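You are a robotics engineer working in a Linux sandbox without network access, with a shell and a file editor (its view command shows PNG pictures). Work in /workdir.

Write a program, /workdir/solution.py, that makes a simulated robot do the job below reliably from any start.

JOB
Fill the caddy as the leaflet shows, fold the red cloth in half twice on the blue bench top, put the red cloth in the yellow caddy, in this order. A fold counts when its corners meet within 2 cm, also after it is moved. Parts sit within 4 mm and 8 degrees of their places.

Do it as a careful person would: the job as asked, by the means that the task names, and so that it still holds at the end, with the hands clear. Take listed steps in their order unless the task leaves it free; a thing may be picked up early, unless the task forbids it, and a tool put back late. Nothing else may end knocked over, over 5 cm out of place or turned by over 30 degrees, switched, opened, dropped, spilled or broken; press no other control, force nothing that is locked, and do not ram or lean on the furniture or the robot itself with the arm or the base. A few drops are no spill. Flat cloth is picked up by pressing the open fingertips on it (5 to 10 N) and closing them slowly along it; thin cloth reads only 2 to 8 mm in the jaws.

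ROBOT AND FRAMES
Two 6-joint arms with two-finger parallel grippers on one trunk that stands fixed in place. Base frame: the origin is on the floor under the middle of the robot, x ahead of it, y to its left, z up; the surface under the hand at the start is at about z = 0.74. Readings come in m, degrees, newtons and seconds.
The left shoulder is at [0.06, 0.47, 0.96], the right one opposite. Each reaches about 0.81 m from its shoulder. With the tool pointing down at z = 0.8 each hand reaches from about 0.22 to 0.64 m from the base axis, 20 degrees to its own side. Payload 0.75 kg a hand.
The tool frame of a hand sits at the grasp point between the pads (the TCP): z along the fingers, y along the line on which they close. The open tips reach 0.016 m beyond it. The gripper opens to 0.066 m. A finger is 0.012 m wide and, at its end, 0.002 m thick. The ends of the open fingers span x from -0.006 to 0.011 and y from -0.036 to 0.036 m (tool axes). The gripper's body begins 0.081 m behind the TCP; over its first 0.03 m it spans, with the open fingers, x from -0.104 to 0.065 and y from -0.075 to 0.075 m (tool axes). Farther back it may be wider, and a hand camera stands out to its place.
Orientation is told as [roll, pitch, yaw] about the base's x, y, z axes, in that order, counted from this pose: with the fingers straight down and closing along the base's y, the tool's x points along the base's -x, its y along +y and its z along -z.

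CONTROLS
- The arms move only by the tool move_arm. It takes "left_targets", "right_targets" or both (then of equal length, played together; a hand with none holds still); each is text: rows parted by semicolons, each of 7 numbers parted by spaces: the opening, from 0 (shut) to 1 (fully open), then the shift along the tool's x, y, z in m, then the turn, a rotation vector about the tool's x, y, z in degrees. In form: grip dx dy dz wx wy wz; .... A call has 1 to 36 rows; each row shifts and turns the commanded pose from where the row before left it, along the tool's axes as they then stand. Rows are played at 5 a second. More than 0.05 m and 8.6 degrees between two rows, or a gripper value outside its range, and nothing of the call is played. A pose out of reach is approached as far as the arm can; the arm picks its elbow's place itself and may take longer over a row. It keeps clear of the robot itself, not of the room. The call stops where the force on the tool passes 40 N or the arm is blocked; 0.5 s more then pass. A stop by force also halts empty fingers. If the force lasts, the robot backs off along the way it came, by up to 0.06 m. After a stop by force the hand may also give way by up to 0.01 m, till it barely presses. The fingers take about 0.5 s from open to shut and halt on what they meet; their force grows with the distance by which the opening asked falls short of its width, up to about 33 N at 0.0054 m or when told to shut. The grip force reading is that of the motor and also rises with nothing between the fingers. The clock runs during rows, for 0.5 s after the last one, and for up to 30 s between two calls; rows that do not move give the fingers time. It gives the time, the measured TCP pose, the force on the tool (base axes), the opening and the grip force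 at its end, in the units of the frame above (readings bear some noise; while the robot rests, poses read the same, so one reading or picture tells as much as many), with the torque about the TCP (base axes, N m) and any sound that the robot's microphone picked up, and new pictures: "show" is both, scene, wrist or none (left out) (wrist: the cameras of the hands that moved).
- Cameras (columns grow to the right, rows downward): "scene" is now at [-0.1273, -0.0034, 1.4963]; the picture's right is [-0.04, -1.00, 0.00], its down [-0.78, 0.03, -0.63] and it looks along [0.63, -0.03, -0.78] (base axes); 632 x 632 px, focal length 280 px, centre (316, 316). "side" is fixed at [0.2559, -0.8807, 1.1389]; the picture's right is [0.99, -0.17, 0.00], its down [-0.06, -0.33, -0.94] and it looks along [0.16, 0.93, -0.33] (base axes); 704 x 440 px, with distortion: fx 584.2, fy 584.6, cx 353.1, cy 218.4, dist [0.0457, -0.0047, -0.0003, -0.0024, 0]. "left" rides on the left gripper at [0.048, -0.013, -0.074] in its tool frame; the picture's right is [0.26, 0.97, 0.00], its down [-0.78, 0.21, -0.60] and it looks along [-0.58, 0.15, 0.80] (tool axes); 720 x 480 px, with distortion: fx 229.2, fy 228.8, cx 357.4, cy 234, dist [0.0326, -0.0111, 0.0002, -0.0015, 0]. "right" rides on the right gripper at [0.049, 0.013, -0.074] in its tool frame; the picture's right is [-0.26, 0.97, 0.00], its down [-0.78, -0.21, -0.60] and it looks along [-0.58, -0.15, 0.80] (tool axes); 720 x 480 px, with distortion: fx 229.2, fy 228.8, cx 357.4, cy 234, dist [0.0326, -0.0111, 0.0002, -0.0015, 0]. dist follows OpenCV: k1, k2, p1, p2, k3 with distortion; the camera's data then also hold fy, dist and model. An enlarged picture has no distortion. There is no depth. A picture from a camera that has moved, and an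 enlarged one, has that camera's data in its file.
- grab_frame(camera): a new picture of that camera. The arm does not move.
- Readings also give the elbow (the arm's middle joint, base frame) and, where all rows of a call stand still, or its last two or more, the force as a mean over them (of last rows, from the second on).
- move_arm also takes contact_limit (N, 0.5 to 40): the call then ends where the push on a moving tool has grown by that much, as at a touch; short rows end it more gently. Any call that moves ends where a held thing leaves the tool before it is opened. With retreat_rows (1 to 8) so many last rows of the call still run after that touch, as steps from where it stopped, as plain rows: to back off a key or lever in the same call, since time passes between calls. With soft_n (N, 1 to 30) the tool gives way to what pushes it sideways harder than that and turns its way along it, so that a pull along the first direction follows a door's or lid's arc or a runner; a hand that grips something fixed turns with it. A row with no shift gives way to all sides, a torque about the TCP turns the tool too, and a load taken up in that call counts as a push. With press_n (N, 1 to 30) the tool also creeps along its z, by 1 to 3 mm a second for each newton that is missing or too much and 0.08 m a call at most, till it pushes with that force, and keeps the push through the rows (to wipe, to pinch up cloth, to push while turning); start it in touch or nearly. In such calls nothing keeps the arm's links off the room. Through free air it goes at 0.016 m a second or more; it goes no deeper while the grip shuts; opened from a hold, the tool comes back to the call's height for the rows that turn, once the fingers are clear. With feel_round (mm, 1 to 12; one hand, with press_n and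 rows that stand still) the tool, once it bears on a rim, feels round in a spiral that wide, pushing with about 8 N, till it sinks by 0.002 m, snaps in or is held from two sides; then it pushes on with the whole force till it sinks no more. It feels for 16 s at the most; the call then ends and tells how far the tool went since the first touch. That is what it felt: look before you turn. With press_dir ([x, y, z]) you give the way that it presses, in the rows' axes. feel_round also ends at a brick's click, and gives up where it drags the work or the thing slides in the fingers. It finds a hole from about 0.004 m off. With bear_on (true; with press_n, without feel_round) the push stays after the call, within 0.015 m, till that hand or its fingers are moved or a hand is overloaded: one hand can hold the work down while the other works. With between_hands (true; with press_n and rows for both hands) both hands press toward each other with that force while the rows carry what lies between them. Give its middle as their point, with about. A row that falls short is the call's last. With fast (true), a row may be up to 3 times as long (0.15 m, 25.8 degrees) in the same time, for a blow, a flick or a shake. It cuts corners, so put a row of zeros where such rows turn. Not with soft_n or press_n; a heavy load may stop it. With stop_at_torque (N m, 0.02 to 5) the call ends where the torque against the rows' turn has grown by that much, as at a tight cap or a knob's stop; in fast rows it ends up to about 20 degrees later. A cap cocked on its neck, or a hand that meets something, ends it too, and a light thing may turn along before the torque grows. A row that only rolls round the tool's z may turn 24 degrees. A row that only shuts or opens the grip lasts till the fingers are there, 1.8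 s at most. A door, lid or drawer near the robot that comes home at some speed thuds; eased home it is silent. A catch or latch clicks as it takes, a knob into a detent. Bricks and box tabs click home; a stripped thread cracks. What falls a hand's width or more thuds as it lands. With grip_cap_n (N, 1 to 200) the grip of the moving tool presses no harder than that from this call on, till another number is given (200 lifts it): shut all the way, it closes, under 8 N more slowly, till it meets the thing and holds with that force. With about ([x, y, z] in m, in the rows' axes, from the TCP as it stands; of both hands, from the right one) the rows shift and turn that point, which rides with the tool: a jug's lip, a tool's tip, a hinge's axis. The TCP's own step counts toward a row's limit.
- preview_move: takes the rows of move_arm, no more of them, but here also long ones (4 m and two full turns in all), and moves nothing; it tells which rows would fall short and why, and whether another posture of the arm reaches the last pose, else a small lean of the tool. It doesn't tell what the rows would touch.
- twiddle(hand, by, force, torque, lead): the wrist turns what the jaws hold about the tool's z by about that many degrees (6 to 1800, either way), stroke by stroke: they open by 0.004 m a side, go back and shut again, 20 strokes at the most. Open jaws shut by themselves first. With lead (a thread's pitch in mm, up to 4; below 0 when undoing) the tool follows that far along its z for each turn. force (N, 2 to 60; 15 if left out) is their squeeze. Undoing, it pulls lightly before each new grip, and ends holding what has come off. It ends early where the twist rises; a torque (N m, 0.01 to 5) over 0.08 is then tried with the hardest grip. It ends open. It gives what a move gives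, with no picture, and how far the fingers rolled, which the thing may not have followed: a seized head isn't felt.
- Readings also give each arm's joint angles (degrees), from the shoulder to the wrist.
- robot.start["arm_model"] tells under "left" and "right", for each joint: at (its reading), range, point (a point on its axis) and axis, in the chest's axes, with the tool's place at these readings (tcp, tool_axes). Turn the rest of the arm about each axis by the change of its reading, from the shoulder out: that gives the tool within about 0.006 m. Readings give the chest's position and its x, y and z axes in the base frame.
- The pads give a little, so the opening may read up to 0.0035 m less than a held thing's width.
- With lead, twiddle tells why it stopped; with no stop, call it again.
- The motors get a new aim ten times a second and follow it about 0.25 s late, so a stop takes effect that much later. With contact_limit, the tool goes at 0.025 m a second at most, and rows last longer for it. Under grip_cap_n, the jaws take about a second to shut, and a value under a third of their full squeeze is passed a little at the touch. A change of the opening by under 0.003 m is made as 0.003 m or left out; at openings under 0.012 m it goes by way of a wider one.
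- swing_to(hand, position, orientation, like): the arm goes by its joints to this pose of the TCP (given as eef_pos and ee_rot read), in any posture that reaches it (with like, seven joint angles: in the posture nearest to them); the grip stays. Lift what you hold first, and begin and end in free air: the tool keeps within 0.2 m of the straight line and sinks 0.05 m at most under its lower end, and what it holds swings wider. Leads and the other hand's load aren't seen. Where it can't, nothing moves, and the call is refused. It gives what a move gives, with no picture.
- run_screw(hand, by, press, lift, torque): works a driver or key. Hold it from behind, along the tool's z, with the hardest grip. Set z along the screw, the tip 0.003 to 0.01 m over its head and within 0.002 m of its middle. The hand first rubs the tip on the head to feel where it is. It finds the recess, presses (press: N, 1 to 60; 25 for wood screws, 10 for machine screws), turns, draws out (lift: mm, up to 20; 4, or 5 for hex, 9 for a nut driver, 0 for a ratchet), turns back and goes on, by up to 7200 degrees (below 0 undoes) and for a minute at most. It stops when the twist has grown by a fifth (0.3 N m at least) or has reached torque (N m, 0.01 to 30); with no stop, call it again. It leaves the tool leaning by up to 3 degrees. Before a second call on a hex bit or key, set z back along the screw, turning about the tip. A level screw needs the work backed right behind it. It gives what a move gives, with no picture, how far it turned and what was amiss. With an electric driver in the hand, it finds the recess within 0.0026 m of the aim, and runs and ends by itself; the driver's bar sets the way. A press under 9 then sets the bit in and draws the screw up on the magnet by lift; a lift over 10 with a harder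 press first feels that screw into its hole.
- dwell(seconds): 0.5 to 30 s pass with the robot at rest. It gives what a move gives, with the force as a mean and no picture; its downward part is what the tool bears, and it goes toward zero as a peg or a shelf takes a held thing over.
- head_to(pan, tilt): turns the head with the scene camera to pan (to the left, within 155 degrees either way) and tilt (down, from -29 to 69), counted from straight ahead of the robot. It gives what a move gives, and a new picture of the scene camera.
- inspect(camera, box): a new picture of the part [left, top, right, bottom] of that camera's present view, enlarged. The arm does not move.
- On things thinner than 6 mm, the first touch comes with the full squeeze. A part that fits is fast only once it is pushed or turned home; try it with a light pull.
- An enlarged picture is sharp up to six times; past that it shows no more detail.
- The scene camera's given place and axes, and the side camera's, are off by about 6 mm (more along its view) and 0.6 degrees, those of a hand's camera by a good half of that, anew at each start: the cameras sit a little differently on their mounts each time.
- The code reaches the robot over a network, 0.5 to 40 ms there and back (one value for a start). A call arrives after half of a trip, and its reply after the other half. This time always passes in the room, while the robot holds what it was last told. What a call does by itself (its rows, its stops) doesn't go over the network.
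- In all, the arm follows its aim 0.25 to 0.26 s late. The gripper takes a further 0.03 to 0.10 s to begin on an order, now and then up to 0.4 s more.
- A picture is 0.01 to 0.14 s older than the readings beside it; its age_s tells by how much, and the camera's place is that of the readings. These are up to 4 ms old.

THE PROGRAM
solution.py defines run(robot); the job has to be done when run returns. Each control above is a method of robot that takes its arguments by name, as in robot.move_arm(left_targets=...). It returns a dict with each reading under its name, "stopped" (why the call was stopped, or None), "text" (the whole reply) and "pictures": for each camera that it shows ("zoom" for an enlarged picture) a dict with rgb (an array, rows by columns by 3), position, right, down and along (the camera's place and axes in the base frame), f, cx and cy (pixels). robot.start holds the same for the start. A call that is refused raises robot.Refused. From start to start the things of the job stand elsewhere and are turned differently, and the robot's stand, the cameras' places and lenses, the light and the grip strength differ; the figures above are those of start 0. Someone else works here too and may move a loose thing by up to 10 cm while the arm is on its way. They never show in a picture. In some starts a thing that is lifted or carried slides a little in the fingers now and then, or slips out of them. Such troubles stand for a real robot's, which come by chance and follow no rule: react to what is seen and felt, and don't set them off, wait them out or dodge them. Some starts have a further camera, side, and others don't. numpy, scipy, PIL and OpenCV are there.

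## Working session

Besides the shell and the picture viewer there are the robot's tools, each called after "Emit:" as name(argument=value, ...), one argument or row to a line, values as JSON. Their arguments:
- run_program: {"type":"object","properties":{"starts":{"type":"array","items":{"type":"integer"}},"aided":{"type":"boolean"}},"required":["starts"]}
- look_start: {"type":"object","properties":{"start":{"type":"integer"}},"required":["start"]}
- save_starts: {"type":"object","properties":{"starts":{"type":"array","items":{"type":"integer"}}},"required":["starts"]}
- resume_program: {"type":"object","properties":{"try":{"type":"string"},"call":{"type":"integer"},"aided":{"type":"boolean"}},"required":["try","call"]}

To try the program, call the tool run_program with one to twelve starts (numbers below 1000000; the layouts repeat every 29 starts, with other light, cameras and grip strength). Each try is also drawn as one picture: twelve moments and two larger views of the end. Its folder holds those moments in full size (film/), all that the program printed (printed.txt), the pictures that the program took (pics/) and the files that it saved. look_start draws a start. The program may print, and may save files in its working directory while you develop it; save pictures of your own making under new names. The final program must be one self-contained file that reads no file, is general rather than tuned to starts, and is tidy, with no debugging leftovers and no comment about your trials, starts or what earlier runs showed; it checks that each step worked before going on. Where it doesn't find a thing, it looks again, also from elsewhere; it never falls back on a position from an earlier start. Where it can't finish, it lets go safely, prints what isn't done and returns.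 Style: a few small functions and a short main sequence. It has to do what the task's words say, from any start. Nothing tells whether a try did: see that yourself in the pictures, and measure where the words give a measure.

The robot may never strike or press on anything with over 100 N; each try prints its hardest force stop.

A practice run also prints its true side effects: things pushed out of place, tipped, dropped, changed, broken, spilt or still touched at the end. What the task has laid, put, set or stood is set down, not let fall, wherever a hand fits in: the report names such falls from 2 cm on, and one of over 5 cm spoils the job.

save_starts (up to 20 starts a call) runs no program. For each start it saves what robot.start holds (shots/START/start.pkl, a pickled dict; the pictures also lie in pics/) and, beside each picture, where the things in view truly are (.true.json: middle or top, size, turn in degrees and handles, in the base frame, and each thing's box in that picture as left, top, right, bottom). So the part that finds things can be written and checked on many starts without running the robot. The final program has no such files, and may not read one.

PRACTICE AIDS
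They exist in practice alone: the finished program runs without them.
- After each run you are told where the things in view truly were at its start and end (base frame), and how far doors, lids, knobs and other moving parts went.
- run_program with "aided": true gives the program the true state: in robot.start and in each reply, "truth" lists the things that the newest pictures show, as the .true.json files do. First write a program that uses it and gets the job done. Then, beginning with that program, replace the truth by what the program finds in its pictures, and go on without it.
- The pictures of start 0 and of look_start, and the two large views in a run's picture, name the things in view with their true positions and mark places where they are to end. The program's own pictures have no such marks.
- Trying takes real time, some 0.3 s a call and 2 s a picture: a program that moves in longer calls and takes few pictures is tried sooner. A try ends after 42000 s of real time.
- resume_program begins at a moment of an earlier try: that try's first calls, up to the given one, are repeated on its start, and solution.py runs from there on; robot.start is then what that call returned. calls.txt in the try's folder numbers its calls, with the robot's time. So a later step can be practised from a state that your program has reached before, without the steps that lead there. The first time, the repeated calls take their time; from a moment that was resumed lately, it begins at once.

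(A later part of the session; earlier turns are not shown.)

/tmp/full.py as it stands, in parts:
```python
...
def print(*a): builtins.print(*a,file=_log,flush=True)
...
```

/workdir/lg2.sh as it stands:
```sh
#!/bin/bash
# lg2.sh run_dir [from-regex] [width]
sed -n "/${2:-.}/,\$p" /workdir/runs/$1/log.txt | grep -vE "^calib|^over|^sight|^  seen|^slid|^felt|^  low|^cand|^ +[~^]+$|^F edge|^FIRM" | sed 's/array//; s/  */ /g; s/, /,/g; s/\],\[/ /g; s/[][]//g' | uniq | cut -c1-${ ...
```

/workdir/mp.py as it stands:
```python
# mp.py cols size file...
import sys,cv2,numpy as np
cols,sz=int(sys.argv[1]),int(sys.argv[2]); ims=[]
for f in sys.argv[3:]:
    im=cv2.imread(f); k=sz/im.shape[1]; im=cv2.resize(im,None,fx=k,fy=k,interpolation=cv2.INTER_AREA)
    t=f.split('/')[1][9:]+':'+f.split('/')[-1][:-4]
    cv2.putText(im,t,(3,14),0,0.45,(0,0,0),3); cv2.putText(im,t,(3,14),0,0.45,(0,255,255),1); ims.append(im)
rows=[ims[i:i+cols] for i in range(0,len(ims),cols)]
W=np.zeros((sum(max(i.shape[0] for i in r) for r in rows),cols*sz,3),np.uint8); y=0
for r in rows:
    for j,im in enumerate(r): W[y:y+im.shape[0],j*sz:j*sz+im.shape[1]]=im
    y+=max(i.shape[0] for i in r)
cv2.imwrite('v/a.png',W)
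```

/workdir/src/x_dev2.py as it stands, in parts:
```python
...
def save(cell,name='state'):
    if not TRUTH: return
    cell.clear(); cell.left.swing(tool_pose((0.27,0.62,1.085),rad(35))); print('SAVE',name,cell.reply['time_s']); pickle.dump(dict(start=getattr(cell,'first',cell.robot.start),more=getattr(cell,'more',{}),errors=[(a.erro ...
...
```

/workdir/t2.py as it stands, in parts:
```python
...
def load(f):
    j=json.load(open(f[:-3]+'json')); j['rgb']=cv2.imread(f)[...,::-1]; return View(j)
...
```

```bash
cd /workdir && ./lg2.sh 110_start8 'SAVE laid' 200 | head -70;  ./lg2.sh 110_start1 'SAVE laid' 200 | head -50
```

```text
SAVE laid 680.2
haul 1.09 10 -0.037 0.122 0.029 0. 0.  0.444 -0.273 -16
wall r t 693.2  0.368 -0.04 0.769 -0.5 -2.1 -0.3 -0.1 -0.1 0.3 F -5.4,-6.4,3.9 gap 0.0037 33.2
hauled r t 699.1  0.44 -0.146 0.772 -1.4 -0.2 2.7 -0. 0.3 1.7 F -11.3,-8.9,-2.2 gap 0.0042 33.1
caddy  0.451 -0.272 -11.0 off plan 8. 1. 5. seen  3. -2. 0. 0,1,0,0 0,0,0,0 -1,-2,0,0 0,-1,0,0 0,1,0,0 -1,1,0,0 0,0,0,0
haul 0.75 14 -0.128 -0.077 0.029 90. 0.  0.512 -0.203 -97
wall r t 716.5  0.316 -0.326 0.767  2.5 -0.4 -1.8 -0.4 0.3 0.1 F -10.2,-2.4,4.0 gap 0.0037 32.7
hauled r t 725.4  0.444 -0.063 0.772 -6.7 3.7 3. 0.2 0.4 2.3 F -16.3,-12.1,-1.3 gap 0.0066 33.8
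caddy  0.541 -0.177 -81.0 off plan 29. 26. 16. seen  2. -0. 0. 0,-1,0,0 -1,-1,0,0 -1,0,0,0 -2,0,0,0 -1,-1,0,0 -1,-1,0,0 -1,-1,0,0
haul 0.27 12 -0.043 -0.122 0.029 -180. 0.  0.55 -0.208 -130
wall r t 743.4  0.414 -0.157 0.765 -2. -2.6 -4.5 -0.4 0.8 -0.2 F -6.0,-6.2,3.7 gap 0.0037 33.2
hauled r t 750.5  0.481 -0.092 0.773 -2.9 5.1 4. 0.1 -0.6 2.2 F -16.3,-11.3,-0.2 gap 0.0057 33.0
caddy  0.571 -0.183 -118.0 off plan 21. 25. 12. seen  0. -0. 0. 0,0,0,0 0,0,0,0 0,1,0,0 0,0,0,0 0,0,0,0 -1,0,0,0 0,0,0,0
haul 0.5 5 -0.043 -0.122 0.029 -180. 0.  0.55 -0.208 -130
wall r t 768.8  0.483 -0.089 0.768 -0.3 -0.4 -0.5 -0.2 -0.3 -0.1 F -0.2,-1.4,2.8 gap 0.0037 33.1
hauled r t 771.7  0.482 -0.094 0.774 -2. 2.9 4.8 0.3 0.4 2.  F -16.2,-12.7,-1.6 gap 0.0054 33.1
caddy  0.568 -0.19  -119.0 off plan 18. 18. 11. seen -0. 0. -0. 1,0,0,0 1,0,0,0 0,0,0,0 0,-1,0,0 0,0,0,0 0,0,0,0 1,0,0,0
haul 0.41 5 -0.043 -0.122 0.029 -180. 0.  0.55 -0.208 -130
wall r t 788.8  0.482 -0.094 0.768 -0.8 -1.4 -1.5 0.1 0.5 0.1 F 4.5,4.5,6.5 gap 0.0037 32.9
hauled r t 791.9  0.482 -0.094 0.771 -1.8 2.7 2.4 -0.1 -0.3 1.9 F -15.7,-12.5,-1.0 gap 0.005 33.1
caddy  0.567 -0.192 -121.0 off plan 17. 16. 9. seen -0. 0. -0. 0,0,0,0 1,0,0,0 0,0,0,0 0,-1,0,0 0,0,0,0 0,0,0,0 0,0,0,0
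haul 0.36 5 -0.043 -0.122 0.029 -180. 0.  0.55 -0.208 -130
wall r t 811.0  0.482 -0.094 0.766 -2.3 -1.5 -3.3 -0.2 0.1 0.3 F 0.5,-0.8,5.9 gap 0.0037 33.2
hauled r t 813.9  0.481 -0.094 0.771 -2.8 3. 1.8 0.2 0. 1.9 F -16.3,-13.5,-1.0 gap 0.005 32.9
caddy  0.564 -0.193 -122.0 off plan 14. 15. 8. seen 1. 1. 0. -1,-1,0,0 -1,-1,0,0 -1,1,0,0 -1,0,0,0 -2,0,0,0 -1,0,0,0 -2,0,0,0
haul 0.33 5 -0.043 -0.122 0.029 -180. 0.  0.55 -0.208 -130
wall r t 831.8  0.482 -0.093 0.763 -2. -1.5 -5.5 -0.5 0.2 0.1 F 0.8,0.6,4.4 gap 0.0037 33.0
hauled r t 834.8  0.482 -0.094 0.773 -1.9 3.2 4.3 0.5 0.1 2.3 F -16.6,-12.2,-2.1 gap 0.0046 33.5
caddy  0.565 -0.193 -123.0 off plan 15. 15. 7. seen -0. -0. 0. 0,0,0,0 0,0,0,0 1,2,0,0 0,2,0,0 0,1,0,0 -1,0,0,0 -1,1,0,1
haul 0.32 5 -0.043 -0.122 0.029 -180. 0.  0.55 -0.208 -130
wall r t 852.5  0.482 -0.092 0.765 -2.8 -0.7 -3.9 -0.2 0.5 0.3 F -1.3,-1.7,6.1 gap 0.0037 33.3
hauled r t 855.5  0.484 -0.095 0.772 -0.7 1.7 3.5 -0.1 -0.3 1.9 F -17.3,-12.5,-1.5 gap 0.0044 33.2
caddy  0.562 -0.197 -124.0 off plan 12. 11. 6. seen  0. -0. -0. 0,0,0,0 1,0,0,0 0,0,0,0 -1,0,0,0 0,1,0,0 0,0,0,0 1,0,0,0
Traceback (most recent call last):
 File "solution.py",line 1840,in run
 step(cell)
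 File "solution.py",line 1820,in put_away
 haul(cell,home)
 File "solution.py",line 1259,in haul
 raise Trouble("the caddy doesn't slide to its place")
<run_path>.Trouble: the caddy doesn't slide to its place

Stopped,because the caddy doesn't slide to its place. Not done: put the cloth in the caddy,check it all.
SAVE laid 846.3
haul 1.31 14 -0.037 0.122 0.029 0. 0.  0.436 -0.28  72
wall r t 860.9  0.341 -0.042 0.766 -3.2 -2.5 -3.4 0. 0.4 -0.2 F -6.2,-10.8,3.4 gap 0.0037 32.7
hauled r t 869.8  0.308 -0.279 0.77  -0.3 -1.4 1. -0.8 0.7 -2.5 F 6.1,4.7,-10.2 gap 0.0056 32.6
caddy  0.431 -0.308 60.0 off plan  -4. -28. -12. seen  1. 0. -1. 0,0,0,0 -1,-1,0,0 -1,0,0,0 0,2,0,0 0,0,0,0 0,-1,0,0 -1,0,0,0
haul 0.91 16 -0.128 0.057 0.029 -90. 0.  0.52 -0.275 162
wall r t 887.2  0.316 -0.389 0.767 -1.1 -0.4 -1.6 -0.1 0.2 -0.1 F 3.0,1.1,9.0 gap 0.0037 33.0
hauled r t 897.4  0.625 -0.371 0.769  0.6 -2. 0.4 -0. 0.3 -2.2 F -22.1,-4.4,0.1 gap 0.0063 33.0
caddy  0.548 -0.252 148.0 off plan  28. 23. -15. seen  1. -1. 0. 0,2,0,0 1,1,0,0 2,1,0,0 0,1,0,0 0,3,0,0 0,2,0,0 1,3,0,0
haul 0.29 14 -0.043 0.122 0.029 -180. 0.  0.502 -0.237 -163
wall r t 915.2  0.519 -0.381 0.77  -0.6 -1. 0.5 0.2 -0.1 -0.1 F -0.4,-0.6,4.9 gap 0.0037 33.5
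hauled r t 924.1  0.58 -0.343 0.771  2.9 -1.1 2.5 -0.4 -0.1 -2.1 F -14.8,-4.3,-1.9 gap 0.0044 32.9
caddy  0.514 -0.23  -169.0 off plan 13. 7. -6. seen  3. -2. -0. -1,1,0,0 0,2,0,0 0,1,0,0 0,1,0,0 -2,2,0,0 -1,2,0,0 -1,1,0,0
haul 0.14 9 -0.043 0.122 0.029 -180. 0.  0.502 -0.237 -163
wall r t 940.7  0.58 -0.345 0.766 -1.3 -1. -2.8 -0.2 -0.2 -0.4 F -12.0,-3.6,0.8 gap 0.0037 32.9
hauled r t 946.1  0.578 -0.345 0.767  0. -3.5 -2.1 -0.2 0.9 -0.6 F 20.6,4.8,-10.6 gap 0.0037 33.1
caddy  0.502 -0.239 -164.0 off plan  0. -2. -1. seen  6. -2. -0. -2,0,0,0 0,0,0,0 0,0,0,0 0,0,0,0 -2,1,0,0 -1,1,0,0 -1,0,0,0
SAVE put_away 955.5
seated purple 1. (( 4.7,-1.5,0.5),-93,0)
seated blue 1. (( 5.8,-1.3,0.5),48,0)
seated green 1. (( 5.9,-2.1,0.5),59,0)
seated red 1. (( 6. ,-1.9,0.5),27,0)
seated spirit 0.994 (( 3.9,-1.1,0.5),-176,0)
seated thermometer 0.68 (( 4.9,-1.1,0.5),53,0)
seated marker 0.941 (( 5.3,-1.7,0.5),89,0)
C see 958.5 636,-298,11 rel 5,23,-5 7,4,-4 -2,11,-2 S 24 pairs 11 19 0.776 0.25 
C bay 958.5 636,-298,11 rel 5,23,-5 7,4,-4 -2,11,-2 S 24 pairs 11 19 0.776 0.25 ('inF',-85,82 -88,89 -62,-71 79,-63 54,112)
SAVE check 959.4
The job is done.
```

```bash
cd /workdir && grep -n -A0 -E "^caddy|^C (hang|over|laid|in)|^laid" runs/110_start20/log.txt | cut -c1-260; ls runs/110_start20/pics | tail -22; tail -5 runs/110_start20/calls.txt | cut -c1-200
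```

```text
326:laid l t 496.4 [0.39  0.339 0.766] [-0.1 -1.1 -0.6 -0.2  0.2  0. ] F [-7.0, 6.8, 4.3] gap 0.0024 32.1
--
338:caddy [ 0.45  -0.234] 92.0 off plan [-8. 37. 19.] seen [ 0. -1.  0.] [[0, 0, 0, 0], [0, -1, 0, 0], [10, -3, -18, 21], [-2, 1, 0, 0], [0, 0, 0, 0], [-1, 0, 0, 0], [-1, 0, 0, 0]]
--
343:caddy [ 0.428 -0.153] 10.0 off plan [28.  7. 10.] seen [-1. -1.  0.] [[-1, 1, 0, 0], [-1, 0, 0, 0], [-2, -11, -18, 21], [0, 0, 0, 0], [-1, 0, 0, 0], [0, 0, 0, 0], [-1, 1, 0, 0]]
--
348:caddy [ 0.399 -0.16 ] 1.0 off plan [-1. -0.  1.] seen [-1. -1.  0.] [[0, -1, 0, 0], [-1, -1, 0, 0], [-4, -11, -18, 21], [0, 0, 0, 0], [0, -1, 0, 0], [1, -1, 0, 0], [0, 0, 0, 0]]
--
384:C hang 679.0 [458, 581, 278] rel [[0, -2, -16], [4, 4, -5], [1, -1, -7]] S 16 pairs 7 13 1.018 0.12 
--
387:C over 686.8 [401, -193, 243] rel [[3, -11, -14], [5, 1, -7], [1, -4, -7]] S 18 pairs 8 14 0.983 0.15 ('inF', [111, -135], [[218, -122], [170, -88], [53, -192], [186, -249]])
388:laid l t 691.6 [ 0.321 -0.088  0.783] [ 2.1 -1.3  9.4 -1.4 -0.6 -0.4] F [7.4, -17.0, -2.3] gap 0.0043 31.5
389:C laid 691.6 [301, -91, 66] rel [[-1, -4, -16], [2, 3, -5], [-1, -2, -7]] S 17 pairs 7 13 0.806 0.24 ('inF', [12, -27], [[159, -151], [134, 14], [14, -24], [10, -175]])
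390:C in 698.8 [277, -74, 12] rel [[4, -11, -6], [4, 0, -5], [4, -5, -2]] S 13 pairs 7 11 0.774 0.26 ('inF', [-9, -14], [[161, -155], [135, 15], [-12, -10], [11, -177]])
--
400:caddy [ 0.488 -0.336] 81.0 off plan [  4. -24.  -9.] seen [ 0. -1.  1.] [[0, 0, 0, 0], [1, 0, 0, 0], [9, -7, -16, 19], [0, 1, 0, 0], [1, 1, 0, 0], [2, 0, 0, 0], [2, 0, 0, 0]]
--
405:caddy [ 0.573 -0.244] 166.0 off plan [ 28.  10. -12.] seen [-0.  1.  0.] [[0, 0, 0, 0], [0, 0, 0, 0], [9, 7, -16, 21], [-1, -1, 0, 0], [0, 0, 0, 0], [0, 0, 0, 0], [0, 0, 0, 0]]
--
410:caddy [ 0.554 -0.261] 176.0 off plan [ 9. -7. -2.] seen [-1.  1.  0.] [[0, -1, 0, 0], [1, -1, 0, 0], [7, 7, -16, 18], [-1, -1, 0, 0], [1, 0, 0, 0], [1, 0, 0, 0], [1, -1, 0, 0]]
708_scene.json
708_scene.png
709_zoom.json
709_zoom.png
711_zoom.json
711_zoom.png
712_zoom.json
712_zoom.png
713_zoom.json
713_zoom.png
714_zoom.json
714_zoom.png
715_zoom.json
715_zoom.png
716_zoom.json
716_zoom.png
717_zoom.json
717_zoom.png
718_scene.json
718_scene.png
719_zoom.json
719_zoom.png
672 783.6 s inspect
673 783.9 s inspect
674 785.4 s head_to
675 785.5 s inspect
676 786.2 s swing_to
```

```bash
cd /workdir && grep -n -E "^seated|^SAVE|^left |^plan|^felt-in" runs/110_start20/log.txt | cut -c1-160 | head -40; sed -n 328,339p runs/110_start20/log.txt | cut -c1-220; cat runs/110_start20/printed.txt | tail -30 | cut -c1-250
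```

```text
14:plan right [ 0.443 -0.292  0.745] [ 0. 40. 20.]
47:left purple -0.1
49:seated purple [1.] (array([-0.4,  0.5,  0.5]), 53, 0)
53:plan right [ 0.445 -0.245  0.745] [ 0. 20. 30.]
78:left blue 0.3
80:seated blue [1.] (array([ 1.2, -0.5,  0.5]), -35, 0)
84:plan right [ 0.447 -0.198  0.745] [ 0. 50. 40.]
107:left green -0.1
109:seated green [1.] (array([-1.1, -1.5,  0.5]), 33, 0)
113:plan right [ 0.449 -0.151  0.745] [ 0. 30. 40.]
137:left red 0.3
139:seated red [1.] (array([-0.5,  0.4,  0.5]), 59, 0)
143:plan right [ 0.442 -0.329  0.745] [ 0. 50. 20.]
168:left spirit 0.0
170:seated spirit [1.] (array([0.3, 0.5, 0.5]), -29, 0)
174:plan right [ 0.42 -0.08  0.74] [34. 40. 50.]
191:plan right [ 0.458 -0.36   0.745] [ 0. 50. 20.]
213:left thermometer 4.0
215:seated thermometer [1.] (array([ 0.7, -1.1,  0.5]), 12, 0)
219:plan right [ 0.572 -0.335  0.745] [42. 40. 10.]
237:plan right [ 0.423 -0.359  0.745] [ 0. 10. 20.]
269:left marker 1.5
271:seated marker [1.] (array([0.8, 0.2, 0.5]), 11, 0)
272:SAVE fill 349.4
288:SAVE fold1 399.8
331:SAVE fold 505.1
359:SAVE turned 615.6
394:SAVE laid 701.0
411:SAVE put_away 782.4
412:seated purple [1.] (array([-0.1, -0.3,  0.5]), 52, 0)
413:seated blue [1.] (array([ 0. , -0.4,  0.5]), -35, 0)
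414:seated green [0.2] (array([  6.2,   7.5, -15.5]), 33, 18)
415:seated red [1.] (array([-1.7, -0.6,  0.5]), 50, 0)
416:seated spirit [1.] (array([0.4, 0.8, 0.5]), -26, 0)
417:seated thermometer [1.] (array([0.9, 0.7, 0.5]), 12, 0)
418:seated marker [1.] (array([0.9, 0.1, 0.5]), 12, 0)
422:SAVE check 786.2
F fold2 [[-1, -389, 7], [-1, -384, 5], [-3, -382, 1], [-2, -394, 2]] d [2, 1] S 12 0.0262
C see 504.2 [443, 329, 7] rel [[-2, 7, -6], [-1, -5, -5], [0, 5, -2]] S 12 pairs 5 12 0.773 0.27 
  seen [[7, 18], [-4, 1], [-4, 3], [7, 5]] box-own [-129, 205] [-154, -3] size [150, 194] -8
SAVE fold 505.1
over 161 0.5
over 158 0.5
haul 1.01 20 [-0.043  0.122  0.029] [-180.    0.] [ 0.458 -0.271] 72
calib right 67 [ 2.3 -2.3  1.3  0.2 -0.4  0. ]
wall r t 515.6 [ 0.582 -0.376  0.768] [-1.3  2.  -0.8  0.2 -0.2 -0.1] F [7.0, 0.3, 7.7] gap 0.0037 31.6
hauled r t 528.5 [ 0.329 -0.275  0.772] [-0.5 -0.6  3.4 -0.7  0.5  2.4] F [-8.2, -5.1, -0.3] gap 0.0077 32.5
caddy [ 0.45  -0.234] 92.0 off plan [-8. 37. 19.] seen [ 0. -1.  0.] [[0, 0, 0, 0], [0, -1, 0, 0], [10, -3, -18, 21], [-2, 1, 0, 0], [0, 0, 0, 0], [-1, 0, 0, 0], [-1, 0, 0, 0]]
haul 0.46 18 [-0.037  0.122  0.029] [0. 0.] [ 0.4  -0.16] 0
```

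```bash
cd /workdir && python3 mp.py 3 520 runs/110_start20/film/0[4-9]*.png
```

```text
(no output)
```

View /workdir/v/a.png

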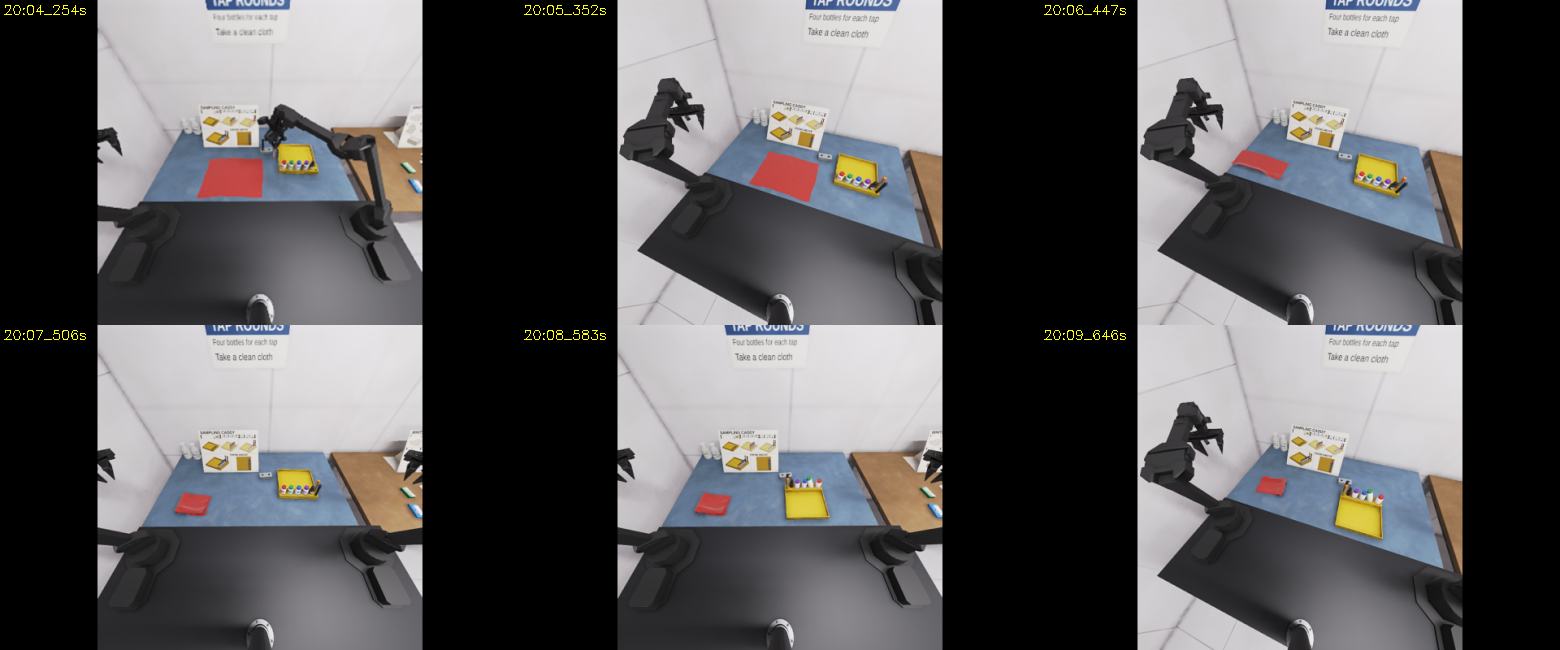

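```bash
cd /workdir && awk '$2>503 && $2<540' runs/110_start20/calls.txt | cut -c1-150; for f in runs/110_start20/pics/5[0-9][0-9]*.json; do echo $f $(python3 -c "import json,sys; d=json.load(open('$f')); print({k:d[k] for k in d if 'time' in k or k=='f'})"); done | sed -n 1,100p | head -60
```

```text
477 503.2 s swing_to
478 503.2 s inspect
479 504.2 s head_to
480 504.3 s inspect
481 505.1 s swing_to
482 506.4 s head_to
483 506.4 s inspect
484 506.6 s inspect
485 509.1 s swing_to
486 510.1 s move_arm
487 510.1 s grab_frame
488 511.6 s move_arm
489 512.3 s move_arm
490 513.7 s move_arm
491 515.6 s move_arm
492 523.6 s move_arm
493 528.5 s move_arm
494 529.5 s move_arm
495 531.8 s move_arm
496 534.4 s swing_to
497 535.5 s head_to
498 535.5 s inspect
499 539.6 s swing_to
runs/110_start20/pics/504_zoom.json {'f': 532.3}
runs/110_start20/pics/511_zoom.json {'f': 1232.4}
runs/110_start20/pics/515_zoom.json {'f': 1639.3}
runs/110_start20/pics/517_zoom.json {'f': 1232.4}
runs/110_start20/pics/521_zoom.json {'f': 1232.4}
runs/110_start20/pics/522_scene.json {'f': 274.9}
runs/110_start20/pics/523_zoom.json {'f': 1594.2}
runs/110_start20/pics/525_scene.json {'f': 274.9}
runs/110_start20/pics/526_zoom.json {'f': 515.6}
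runs/110_start20/pics/527_zoom.json {'f': 515.6}
runs/110_start20/pics/530_right.json {'f': 229.2}
runs/110_start20/pics/541_scene.json {'f': 274.9}
runs/110_start20/pics/542_zoom.json {'f': 1390.1}
runs/110_start20/pics/545_right.json {'f': 229.2}
runs/110_start20/pics/555_scene.json {'f': 274.9}
runs/110_start20/pics/556_zoom.json {'f': 1296.8}
runs/110_start20/pics/559_right.json {'f': 229.2}
runs/110_start20/pics/568_scene.json {'f': 274.9}
runs/110_start20/pics/569_zoom.json {'f': 1390.1}
runs/110_start20/pics/572_left.json {'f': 229.2}
runs/110_start20/pics/573_zoom.json {'f': 453.4}
runs/110_start20/pics/575_zoom.json {'f': 414.3}
runs/110_start20/pics/577_zoom.json {'f': 418.1}
runs/110_start20/pics/579_zoom.json {'f': 446.7}
runs/110_start20/pics/581_scene.json {'f': 274.9}
runs/110_start20/pics/582_zoom.json {'f': 1594.2}
runs/110_start20/pics/585_left.json {'f': 229.2}
runs/110_start20/pics/595_scene.json {'f': 274.9}
runs/110_start20/pics/596_zoom.json {'f': 1624.0}
runs/110_start20/pics/597_scene.json {'f': 274.9}
runs/110_start20/pics/598_zoom.json {'f': 1639.3}
```

```bash
cd /workdir && python3 mp.py 3 520 runs/110_start20/pics/{527_zoom,530_right,542_zoom}.png
```

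```text
(no output)
```

View /workdir/v/a.png

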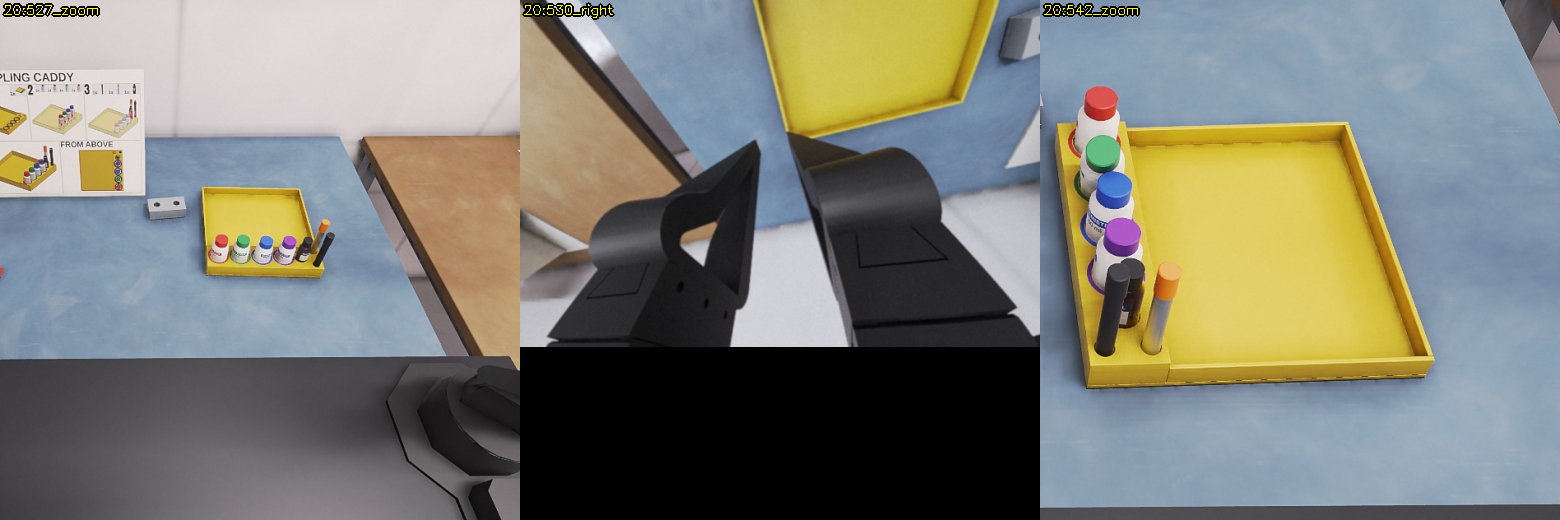

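```bash
cd /workdir && grep -n "def err" -A8 src/x_dev.py; python3 - <<'E'
from PIL import Image
ims=[]
for f,b in (('542_zoom',(0,60,260,420)),('556_zoom',None),('569_zoom',None),('711_zoom',None)):
    im=Image.open(f'runs/110_start20/pics/{f}.png'); print(im.size)
    if b: im=im.crop(b)
    im=im.resize((int(im.width*600/im.height),600)); ims.append(im)
W=sum(i.width for i in ims); o=Image.new('RGB',(W,600)); x=0
for i in ims: o.paste(i,(x,0)); x+=i.width
o.save('v/a.png')
E
```

```text
44:def err(cell,part,pose):
45-    t=TRUTH.get(N[part.name])
46-    if not t: return ''
47-    return ((apply(pose,UP*part.height/2)-apply(cell.G,t['centre']))*1e3).round(1),round((np.degrees(heading(pose[:,0])-heading(cell.G[:,0]))-t['yaw']+90+180)%360-180),t['tilt']
48-def again(robot):
49-    """pop the next queued experiment and rebuild the cell of its try"""
50-    import os,types
51-    jobs=eval(open('/workdir/queue.txt').read())
52-    here=np.array(robot.start['left_joint angles']); t=robot.start['time_s']
(632, 632)
(632, 632)
(632, 632)
(632, 632)
```

View /workdir/v/a.png

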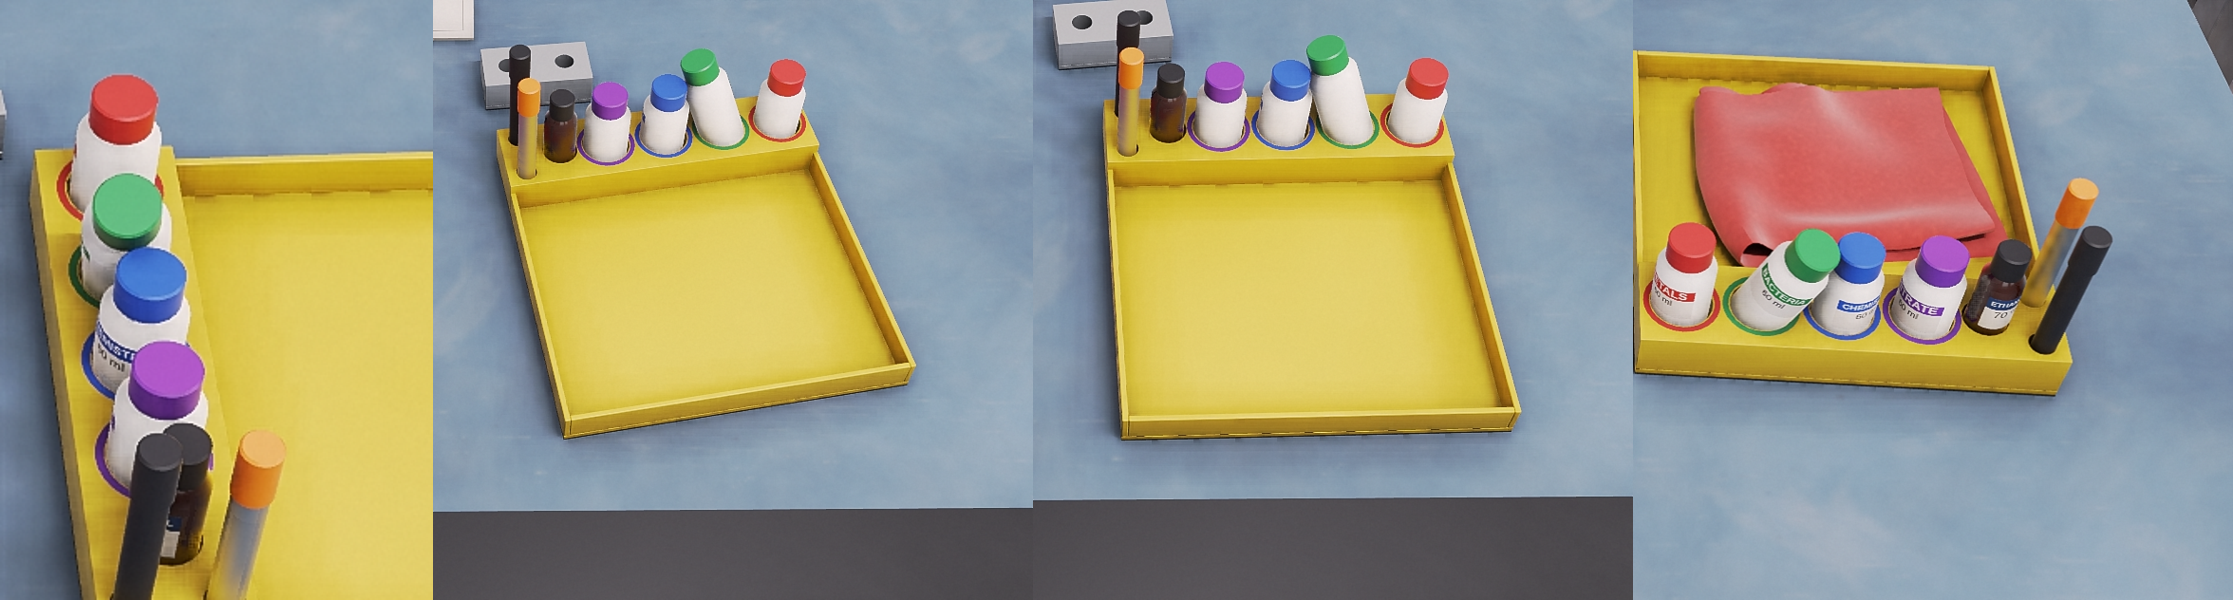

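```bash
cd /workdir && python3 - <<'E'
import glob,re
n=0;tr=set()
for f in sorted(glob.glob('runs/*/log.txt')):
    seen=False
    for l in open(f):
        if l.startswith('caddy ') and '[[' in l:
            e=eval(l[l.index('[['):]); 
            if len(e)<7: continue
            n+=1; tr.add(f)
            bad=[(i,x) for i,x in enumerate(e) if abs(x[2])>2 or x[3]>4]
            if bad and not seen: print(f,bad); seen=True
print(n,len(tr))
E
cat src/b_item.py
```

```text
# ---------------------------------------------------------------- the parts

Part = collections.namedtuple("Part", "name cap body height radius shoulder cap_radius cap_foot grip")
BOTTLE = (0.085, 0.0177, 0.06, 0.0135, 0.07, 0.087)
PEN = (0.125, 0.0067, 0.1, 0.0077, 0.1, 0.114)
PARTS = [*(Part(colour, colour, "white", *BOTTLE) for colour in ("purple", "blue", "green", "red")),
         Part("spirit", "black", "black", 0.089, 0.0124, 0.062, 0.0095, 0.072, 0.089),
         Part("thermometer", "orange", "grey", *PEN), Part("marker", "black", "black", *PEN)]

PALETTE = [                         # how things show, in shade and in gloss
    ("bench", 130, 155, 180), ("bench", 158, 176, 200), ("white", 215, 215, 215), ("grey", 115, 120, 132),
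    ("black", 55, 52, 56), ("black", 85, 84, 90), ("yellow", 200, 175, 50), ("yellow", 235, 225, 150),
    ("yellow", 160, 130, 30), ("orange", 225, 135, 50), ("orange", 230, 160, 95), ("purple", 170, 88, 208),
    ("blue", 70, 125, 215), ("blue", 105, 155, 230), ("green", 80, 187, 117), ("red", 217, 86, 85),
    ("red", 225, 135, 133)]


def colours(view):
    """For each pixel, the name of the nearest colour of the palette; the bench sets the white balance."""
    def tone(rgb):
        return np.log(np.asarray(rgb) + 12) @ [[1.6, 0, 0.15], [-1.6, 1, 0.15], [0, -1, 0.15]]

    ahead = view.on_plane(np.indices(view.rgb.shape[:2])[::-1].transpose(1, 2, 0), BENCH)[..., 0]
    bench = view.rgb[(view.rgb[..., 2] > 1.1 * view.rgb[..., 0] + 5) & (ahead > 0.25) & (ahead < 0.85)]
    gains = PALETTE[0][1:] / np.median(bench, 0) if len(bench) else np.ones(3)
    tones = tone(view.rgb * np.sqrt(gains * gains.mean()))
    return np.array([name for name, *_ in PALETTE])[np.argmin([norm(tones - tone(rgb), axis=2) for _, *rgb in PALETTE], 0)]


def coverage(view, mask, feet, heights, widths):
    """For each foot of a standing part, the share of points at these heights and sideways offsets that fall on the mask."""
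    sides = unit(np.cross(UP, feet - view.pose[:3, 3]))[:, None]
    height, width = np.array(list(itertools.product(heights, widths))).T[..., None]
    return np.nan_to_num(sample(mask.astype(np.float32), view.pixel(feet[:, None] + UP * height + sides * width))).mean(1)


def likeness(view, masks, part, feet):
    """For each foot, how well the colours on and round the part's cap and body fit, from 0 to 1."""
    def share(which, heights, widths):
        return coverage(view, masks[which], feet, heights, widths)

    cap, body = np.linspace(part.cap_foot, part.height, 4), np.linspace(part.height - 0.08, part.cap_foot - 0.025, 5)
    inside, outside = np.array([-0.7, 0, 0.7]), np.array([-1, 1])
    return (share(0, cap, inside * part.cap_radius) * (0.4 + 0.6 * share(1, body, inside * part.radius))
            * (1 - share(0, cap, outside * (part.cap_radius + 0.004)))
            * (1 - share(0, [part.height + 1.5 * part.cap_radius + 0.004], inside * part.cap_radius) / 2)
            * (1 - share(1, body, outside * (part.radius + 0.004))))


def find_part(view, part):
    """The likeliest poses of a standing part in a picture, best first."""
    tones = colours(view)
    masks, cap = (tones == part.cap, tones == part.body), (part.cap_foot + part.height) / 2
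    feet = view.on_plane(np.argwhere(masks[0][::2, ::2])[:, ::-1] * 2, BENCH + 0.002 + cap) - UP * cap
    feet = feet[(feet[:, 0] > 0.17) & (feet[:, 0] < 0.8)][:30000]
    scores = likeness(view, masks, part, feet) if len(feet) else np.zeros(1)
    for _ in range(4):
        if scores.max() > 0.15:
            yield frame(origin=feet[scores.argmax()])
            scores = scores * (norm(feet - feet[scores.argmax()], axis=1) > 0.03)


def part_edges(part, eye):
    """Short edges on a part's outline and under its cap, seen from a point; all in the part's frame."""
    facing, edges = heading(eye), []
    for radius, low, high in ((part.radius, 0.001, part.shoulder), (part.cap_radius, part.cap_foot, part.height - 0.001)):
        half = np.arccos(min(radius / norm(eye[:2]), 1))
        for side, z in itertools.product((-half, half), np.arange(low + 0.002, high - 0.002, 0.002)):
            edges.append([along(facing + side) * radius + UP * (z + end) for end in (0, 0.0005)])
        rims = [(low, eye[2] > 0 or low > 0.001)] + [(high, eye[2] < high)] * (low > 0.001)
        for z, near in rims:
            for angle in np.linspace(-half, half, 20) if near else np.linspace(half, 2 * np.pi - half, 28):
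                edges.append([along(facing + angle + end) * radius + UP * z for end in (-0.02, 0.02)])
    return np.transpose(edges, (1, 0, 2))


def contrast(before, after):
    """Over 1 where two colours differ clearly."""
    return norm(before - after, axis=-1) / (0.0125 * (before + after).mean(-1) + 2)


def fit_part(view, part, pose, spread):
    """A part's pose (origin at its foot) fitted to a picture, and the share of its edges there that were met.

    The spread bounds the shift of its top and its lean from the given pose.
    """
    edges = part_edges(part, apply(inv(pose), view.pose[:3, 3])) - UP * part.height
    smooth, blurred = (cv2.GaussianBlur(view.rgb, (0, 0), sigma) for sigma in (1, 2.5))
    steps = np.random.default_rng(0).uniform(-1, 1, (3000, 6)) * np.r_[spread, 0]
    tops = pose @ frame(origin=UP * part.height) @ np.array([nudge(step) for step in steps])
    middle, normal = middles(view.pixel(apply_each(tops, edges[:, ::2])))
    scores = np.nansum(np.minimum(contrast(sample(blurred, middle + 2 * normal), sample(blurred, middle - 2 * normal)), 6), 1)

    def strength(pixels):
        rows = sample(smooth, pixels)
        return np.log2(1 + contrast(rows[:, :-4], rows[:, 4:]))

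    fits = []
    for top in tops[np.argsort(-scores)[:6]]:
        x, _, met = fit_edges(lambda x: view.pixel(apply(top @ nudge(np.r_[x, 0]), edges)), strength,
                              np.array(spread) / 2, (10, 6, 4, 3, 3))
        top = top @ nudge(np.r_[x, 0])
        shown = np.isfinite(sample(smooth[..., 0], view.pixel(apply(top, edges)))).mean()
        fits.append((top @ frame(origin=-UP * part.height), met.mean() / max(shown, 0.6)))
    return max(fits, key=lambda fit: fit[1])


def fit_near(view, part, pose):
    """The same for a standing part near a pose; where its edges are faint, the search starts from its colours."""
    fits = [fit_part(view, part, pose, (0.015, 0.015, 0.009, 0.02, 0.02))]
    if fits[0][1] < 0.55:
        fits.append(fit_part(view, part, pose, (0.027, 0.027, 0.012, 0.03, 0.03)))
        seeded = [fit_part(view, part, guess, (0.004, 0.004, 0.008, 0.02, 0.02)) for guess in find_part(view, part)]
        fits += [fit for fit in seeded if norm((fit[0] - pose)[:2, 3]) < 0.03]
    return max(fits, key=lambda fit: fit[1])

Traceback (most recent call last):
  File "<stdin>", line 10, in <module>
IndexError: list index out of range
```

```bash
cd /workdir && python3 - <<'E'
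import glob,re
n=0;tr=set()
for f in sorted(glob.glob('runs/*/log.txt')):
    seen=False
    for l in open(f):
        if l.startswith('caddy ') and '[[' in l:
            e=eval(l[l.index('[['):]); 
            if len(e)<7 or len(e[0])<4: continue
            n+=1; tr.add(f)
            bad=[(i,x) for i,x in enumerate(e) if abs(x[2])>2 or x[3]>4]
            if bad and not seen: print(f,bad); seen=True
print(n,len(tr))
import numpy as np,collections
v=collections.defaultdict(list)
for f in sorted(glob.glob('runs/1*/log.txt')+glob.glob('runs/09*/log.txt')):
    for l in open(f):
        m=re.match(r'seated (\w+) \[(\S+?) *\] \(array\(\[(.*?)\]\), (-?\d+), (\d+)',l)
        if m:
            e=np.array(eval('['+m[3]+']')); v[m[1],abs(e[2])<3].append(float(m[2]))
for k in sorted(v): print(k,len(v[k]),np.sort(v[k])[:8] if k[1] else np.sort(v[k])[::-1][:8])
E
```

```text
runs/110_start20/log.txt [(2, [10, -3, -18, 21])]
164 35
('blue', np.True_) 94 [0.88  0.914 0.962 0.995 1.    1.    1.    1.   ]
('green', np.False_) 1 [0.2]
('green', np.True_) 93 [0.934 0.94  0.96  0.975 0.983 0.986 0.986 0.989]
('marker', np.True_) 81 [0.907 0.933 0.935 0.936 0.936 0.939 0.941 0.947]
('purple', np.True_) 94 [0.88  0.903 0.96  0.96  0.968 0.999 1.    1.   ]
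('red', np.False_) 9 [0. 0. 0. 0. 0. 0. 0. 0.]
('red', np.True_) 108 [0. 0. 0. 0. 0. 0. 0. 0.]
('spirit', np.False_) 5 [1. 0. 0. 0. 0.]
('spirit', np.True_) 91 [0.4   0.923 0.936 0.947 0.955 0.958 0.964 0.967]
('thermometer', np.False_) 6 [0. 0. 0. 0. 0. 0.]
('thermometer', np.True_) 84 [0.417 0.6   0.6   0.6   0.6   0.6   0.6   0.607]
```

```bash
cd /workdir && python3 st.py 103 110; python3 sm.py 110
```

```text
103:5 f11:-6,5 -3,2 -7,8 | t11:-6,5 -4,2 -7,7 | i10:-10,1 -1,2 -3,4 | e13:-13,3 -0,2 -2,4
103:8
103:10
103:13 f10:-3,2 -2,-5 -7,-2 | t10:-4,1 -4,-6 -7,-3 | i14:-10,0 0,-4 -3,-3 | e16:-9,0 -0,-4 -4,-4
103:19 f38:-15,-28 -21,-10 -27,8 | t36:-12,-28 -22,-13 -28,4 | i39:-9,-26 -21,-12 -30,5 | e33:-16,-20 -24,-10 -32,7
103:20 f11:-9,2 -2,2 -6,1 | t9:-8,3 -3,4 -6,2 | i21:-1,-4 -14,10 -14,9 | e27:-1,-2 -22,13 -21,11
103:21 f14:-11,1 -1,6 -9,5 | t13:-11,3 -0,5 -7,4 | i16:-10,3 2,11 -4,6 | e15:-9,-1 -0,10 -4,3
103:22 f9:-9,1 -4,-3 -8,-1 | t9:-9,1 -4,-2 -8,-1 | i9:-8,3 -2,3 -7,0 | e8:-7,3 -3,4 -7,1
103:23 f9:-7,-5 -3,2 -6,-1 | t9:-7,-4 -4,2 -5,-2 | i12:-6,-0 4,1 -2,-3 | e12:-5,-1 5,-0 -1,-4
103:24 f14:-13,3 -3,-0 -10,2 | t13:-13,5 -2,0 -10,2 | i16:-14,4 0,1 -5,0 | e16:-15,5 -2,2 -6,1
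103:26 f28:-7,19 -9,17 -18,21 | t27:-7,19 -9,14 -18,20 | i28:-13,16 -9,14 -20,19 | e28:-15,16 -11,15 -21,18
103:28 f10:-4,-0 -2,-8 -3,-5 | t12:-4,-1 -3,-11 -2,-7 | i8:-4,-2 -0,-1 -0,-5 | e7:-2,-3 0,-1 0,-7
110:0 f14:-11,-2 -8,-4 -14,-0 | t13:-10,-2 -7,-4 -13,-1 | i13:-11,-5 -8,-4 -13,-3 | e14:-10,-4 -8,-4 -13,-3
110:1 f17:-15,-3 -1,-9 -10,-5 | t16:-14,-1 -2,-8 -11,-5 | i18:-16,2 -0,-6 -8,-7 | e24:-19,3 2,-8 -9,-7
110:3 f14:-12,-1 -2,-6 -10,-1 | t16:-11,-1 -1,-11 -10,-4 | i26:-14,-8 1,-9 -6,-2 | e25:-19,-8 -0,-6 -6,-1
110:6 f24:-15,0 4,-13 -4,-4 | t24:-14,1 4,-12 -3,-5 | i22:-15,2 3,-9 -4,-6 | e21:-14,2 2,-9 -5,-6
110:8 f17:-10,-10 5,-5 1,1 | t16:-10,-10 4,-4 1,1 | i15:-11,-7 2,0 -1,3
110:9 f16:-13,-1 2,-1 -3,-1 | t15:-14,1 0,1 -4,0 | i12:-10,3 1,4 -2,1 | e11:-9,3 1,4 -2,1
110:10 f13:-9,-4 -9,-3 -13,-3 | t14:-8,-3 -8,-5 -13,-4 | i16:-13,-0 -2,-1 -9,-4 | e13:-13,-1 -4,-1 -9,-4
110:11 f13:-12,4 -4,4 -10,4 | t12:-12,4 -5,1 -10,3 | i14:-13,7 -3,2 -10,2 | e13:-12,6 -3,2 -10,1
110:19 f11:-10,-4 -3,-2 -7,1 | t12:-11,-4 -3,-1 -8,-1 | i10:-9,-1 -1,1 -5,1 | e14:-14,3 -3,2 -6,2
110:20 f12:-12,-3 -5,0 -10,-0 | t11:-11,-2 -5,-0 -9,-2 | i13:-11,0 0,4 -5,0 | e14:-12,2 -0,6 -6,2
110:26 f15:-12,2 1,0 -5,-1 | t14:-13,3 -0,-2 -5,-1 | i16:-14,4 0,-2 -6,-5 | e17:-15,5 0,-2 -6,-5
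110:28 f13:-13,-2 -1,-3 -7,-1 | t12:-12,-2 -2,-3 -7,-2 | i14:-12,0 1,-0 -3,0 | e15:-14,3 -0,3 -4,1
0 L0 %re+ ~th1 ~ma0 FILL@350 {388.4 stopped in row 10 (right hand): th} Q-1/1 f1:12/10 d[0,6] f2:14 2h turn:13 hang:13 laid:13 in:13 bay:13 2h bay:14 The job is done.
1 L1 ~th2 ~ma1 FILL@362 {407.8 stopped in row 10 (left hand): the} Q9/8 Q7/6 f1:14/14 d[-6,-1] f2:17 5h turn:16 <cloth doesn't slide to the bench's edge> bay:15 hang:19 laid:19 in:18 bay:18 4h bay:24 The job is done.
3 L3 %re+ ~th1 {257.7 stopped in row 6 (right hand): the} <ped in row 6 (right hand): the held thing left> {275.0 stopped in row 6 (right hand): the} <ped in row 6 (right hand): the held thing left> ~ma3 FILL@395 {418.6 stopped in row 10 (right hand): th} {420.6 stopped in row 1 (left hand): the } Q11/13 f1:14/11 d[-3,0] f2:14 2h turn:16 hang:31 laid:32 in:26 bay:26 2h bay:25 The job is done.
6 L6 ~th1 ~ma1 FILL@335 Q2/8 f1:16/14 d[-9,-7] f2:24 1h turn:24 hang:23 laid:23 in:22 bay:22 2h bay:21 The job is done.
8 L8 ~th0 ~ma3 FILL@342 {388.8 stopped in row 10 (left hand): the} Q-8/-1 f1:12/16 d[3,-8] f2:17 2h turn:16 hang:20 laid:19 in:15 bay:15 8h Stopped, because the caddy doesn't slide to its place
9 L9 %re+ ~ma2 FILL@319 {343.2 stopped in row 10 (left hand): the} Q-5/0 f1:13/13 d[-1,-6] f2:16 6h turn:15 hang:18 laid:16 in:12 bay:12 3h bay:11 The job is done.
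10 L10 ~th1 %th+ ~ma2 FILL@362 {385.9 stopped in row 10 (right hand): th} Q5/3 f1:11/10 d[-1,6] f2:13 3h turn:14 hang:12 laid:16 in:16 bay:16 2h bay:13 The job is done.
11 L11 ~th2 ~ma1 FILL@368 Q2/3 f1:13/14 d[1,1] f2:13 2h turn:12 hang:15 laid:15 in:14 bay:14 2h bay:13 The job is done.
19 L19 ~ma1 FILL@316 {340.9 stopped in row 10 (left hand): the} {341.8 stopped in row 1 (left hand): the } Q-5/2 f1:12/11 d[1,0] f2:11 3h turn:12 hang:14 laid:13 in:10 bay:10 4h bay:14 The job is done.
20 L20 ~th1 ~ma1 FILL@349 Q-7/-8 f1:13/12 d[2,1] f2:12 3h turn:11 hang:16 laid:17 in:13 bay:13 3h bay:14 The job is done.
26 L26 %bl+ %re+ %sp+ ~th1 %th+ ~ma2 %ma- %ma+ FILL@443 {481.9 stopped in row 8 (left hand): the } Q0/3 f1:13/12 d[-2,-4] f2:15 1h turn:14 hang:15 laid:17 in:16 bay:16 1h bay:17 The job is done.
28 L28 {186.7 stopped in row 7 (right hand): the} <ped in row 7 (right hand): the held thing left> FILL@308 {331.6 stopped in row 1 (left hand): the } Q1/8 f1:12/12 d[-1,-2] f2:13 3h turn:12 hang:15 laid:12 in:14 bay:14 4h bay:15 The job is done.
```

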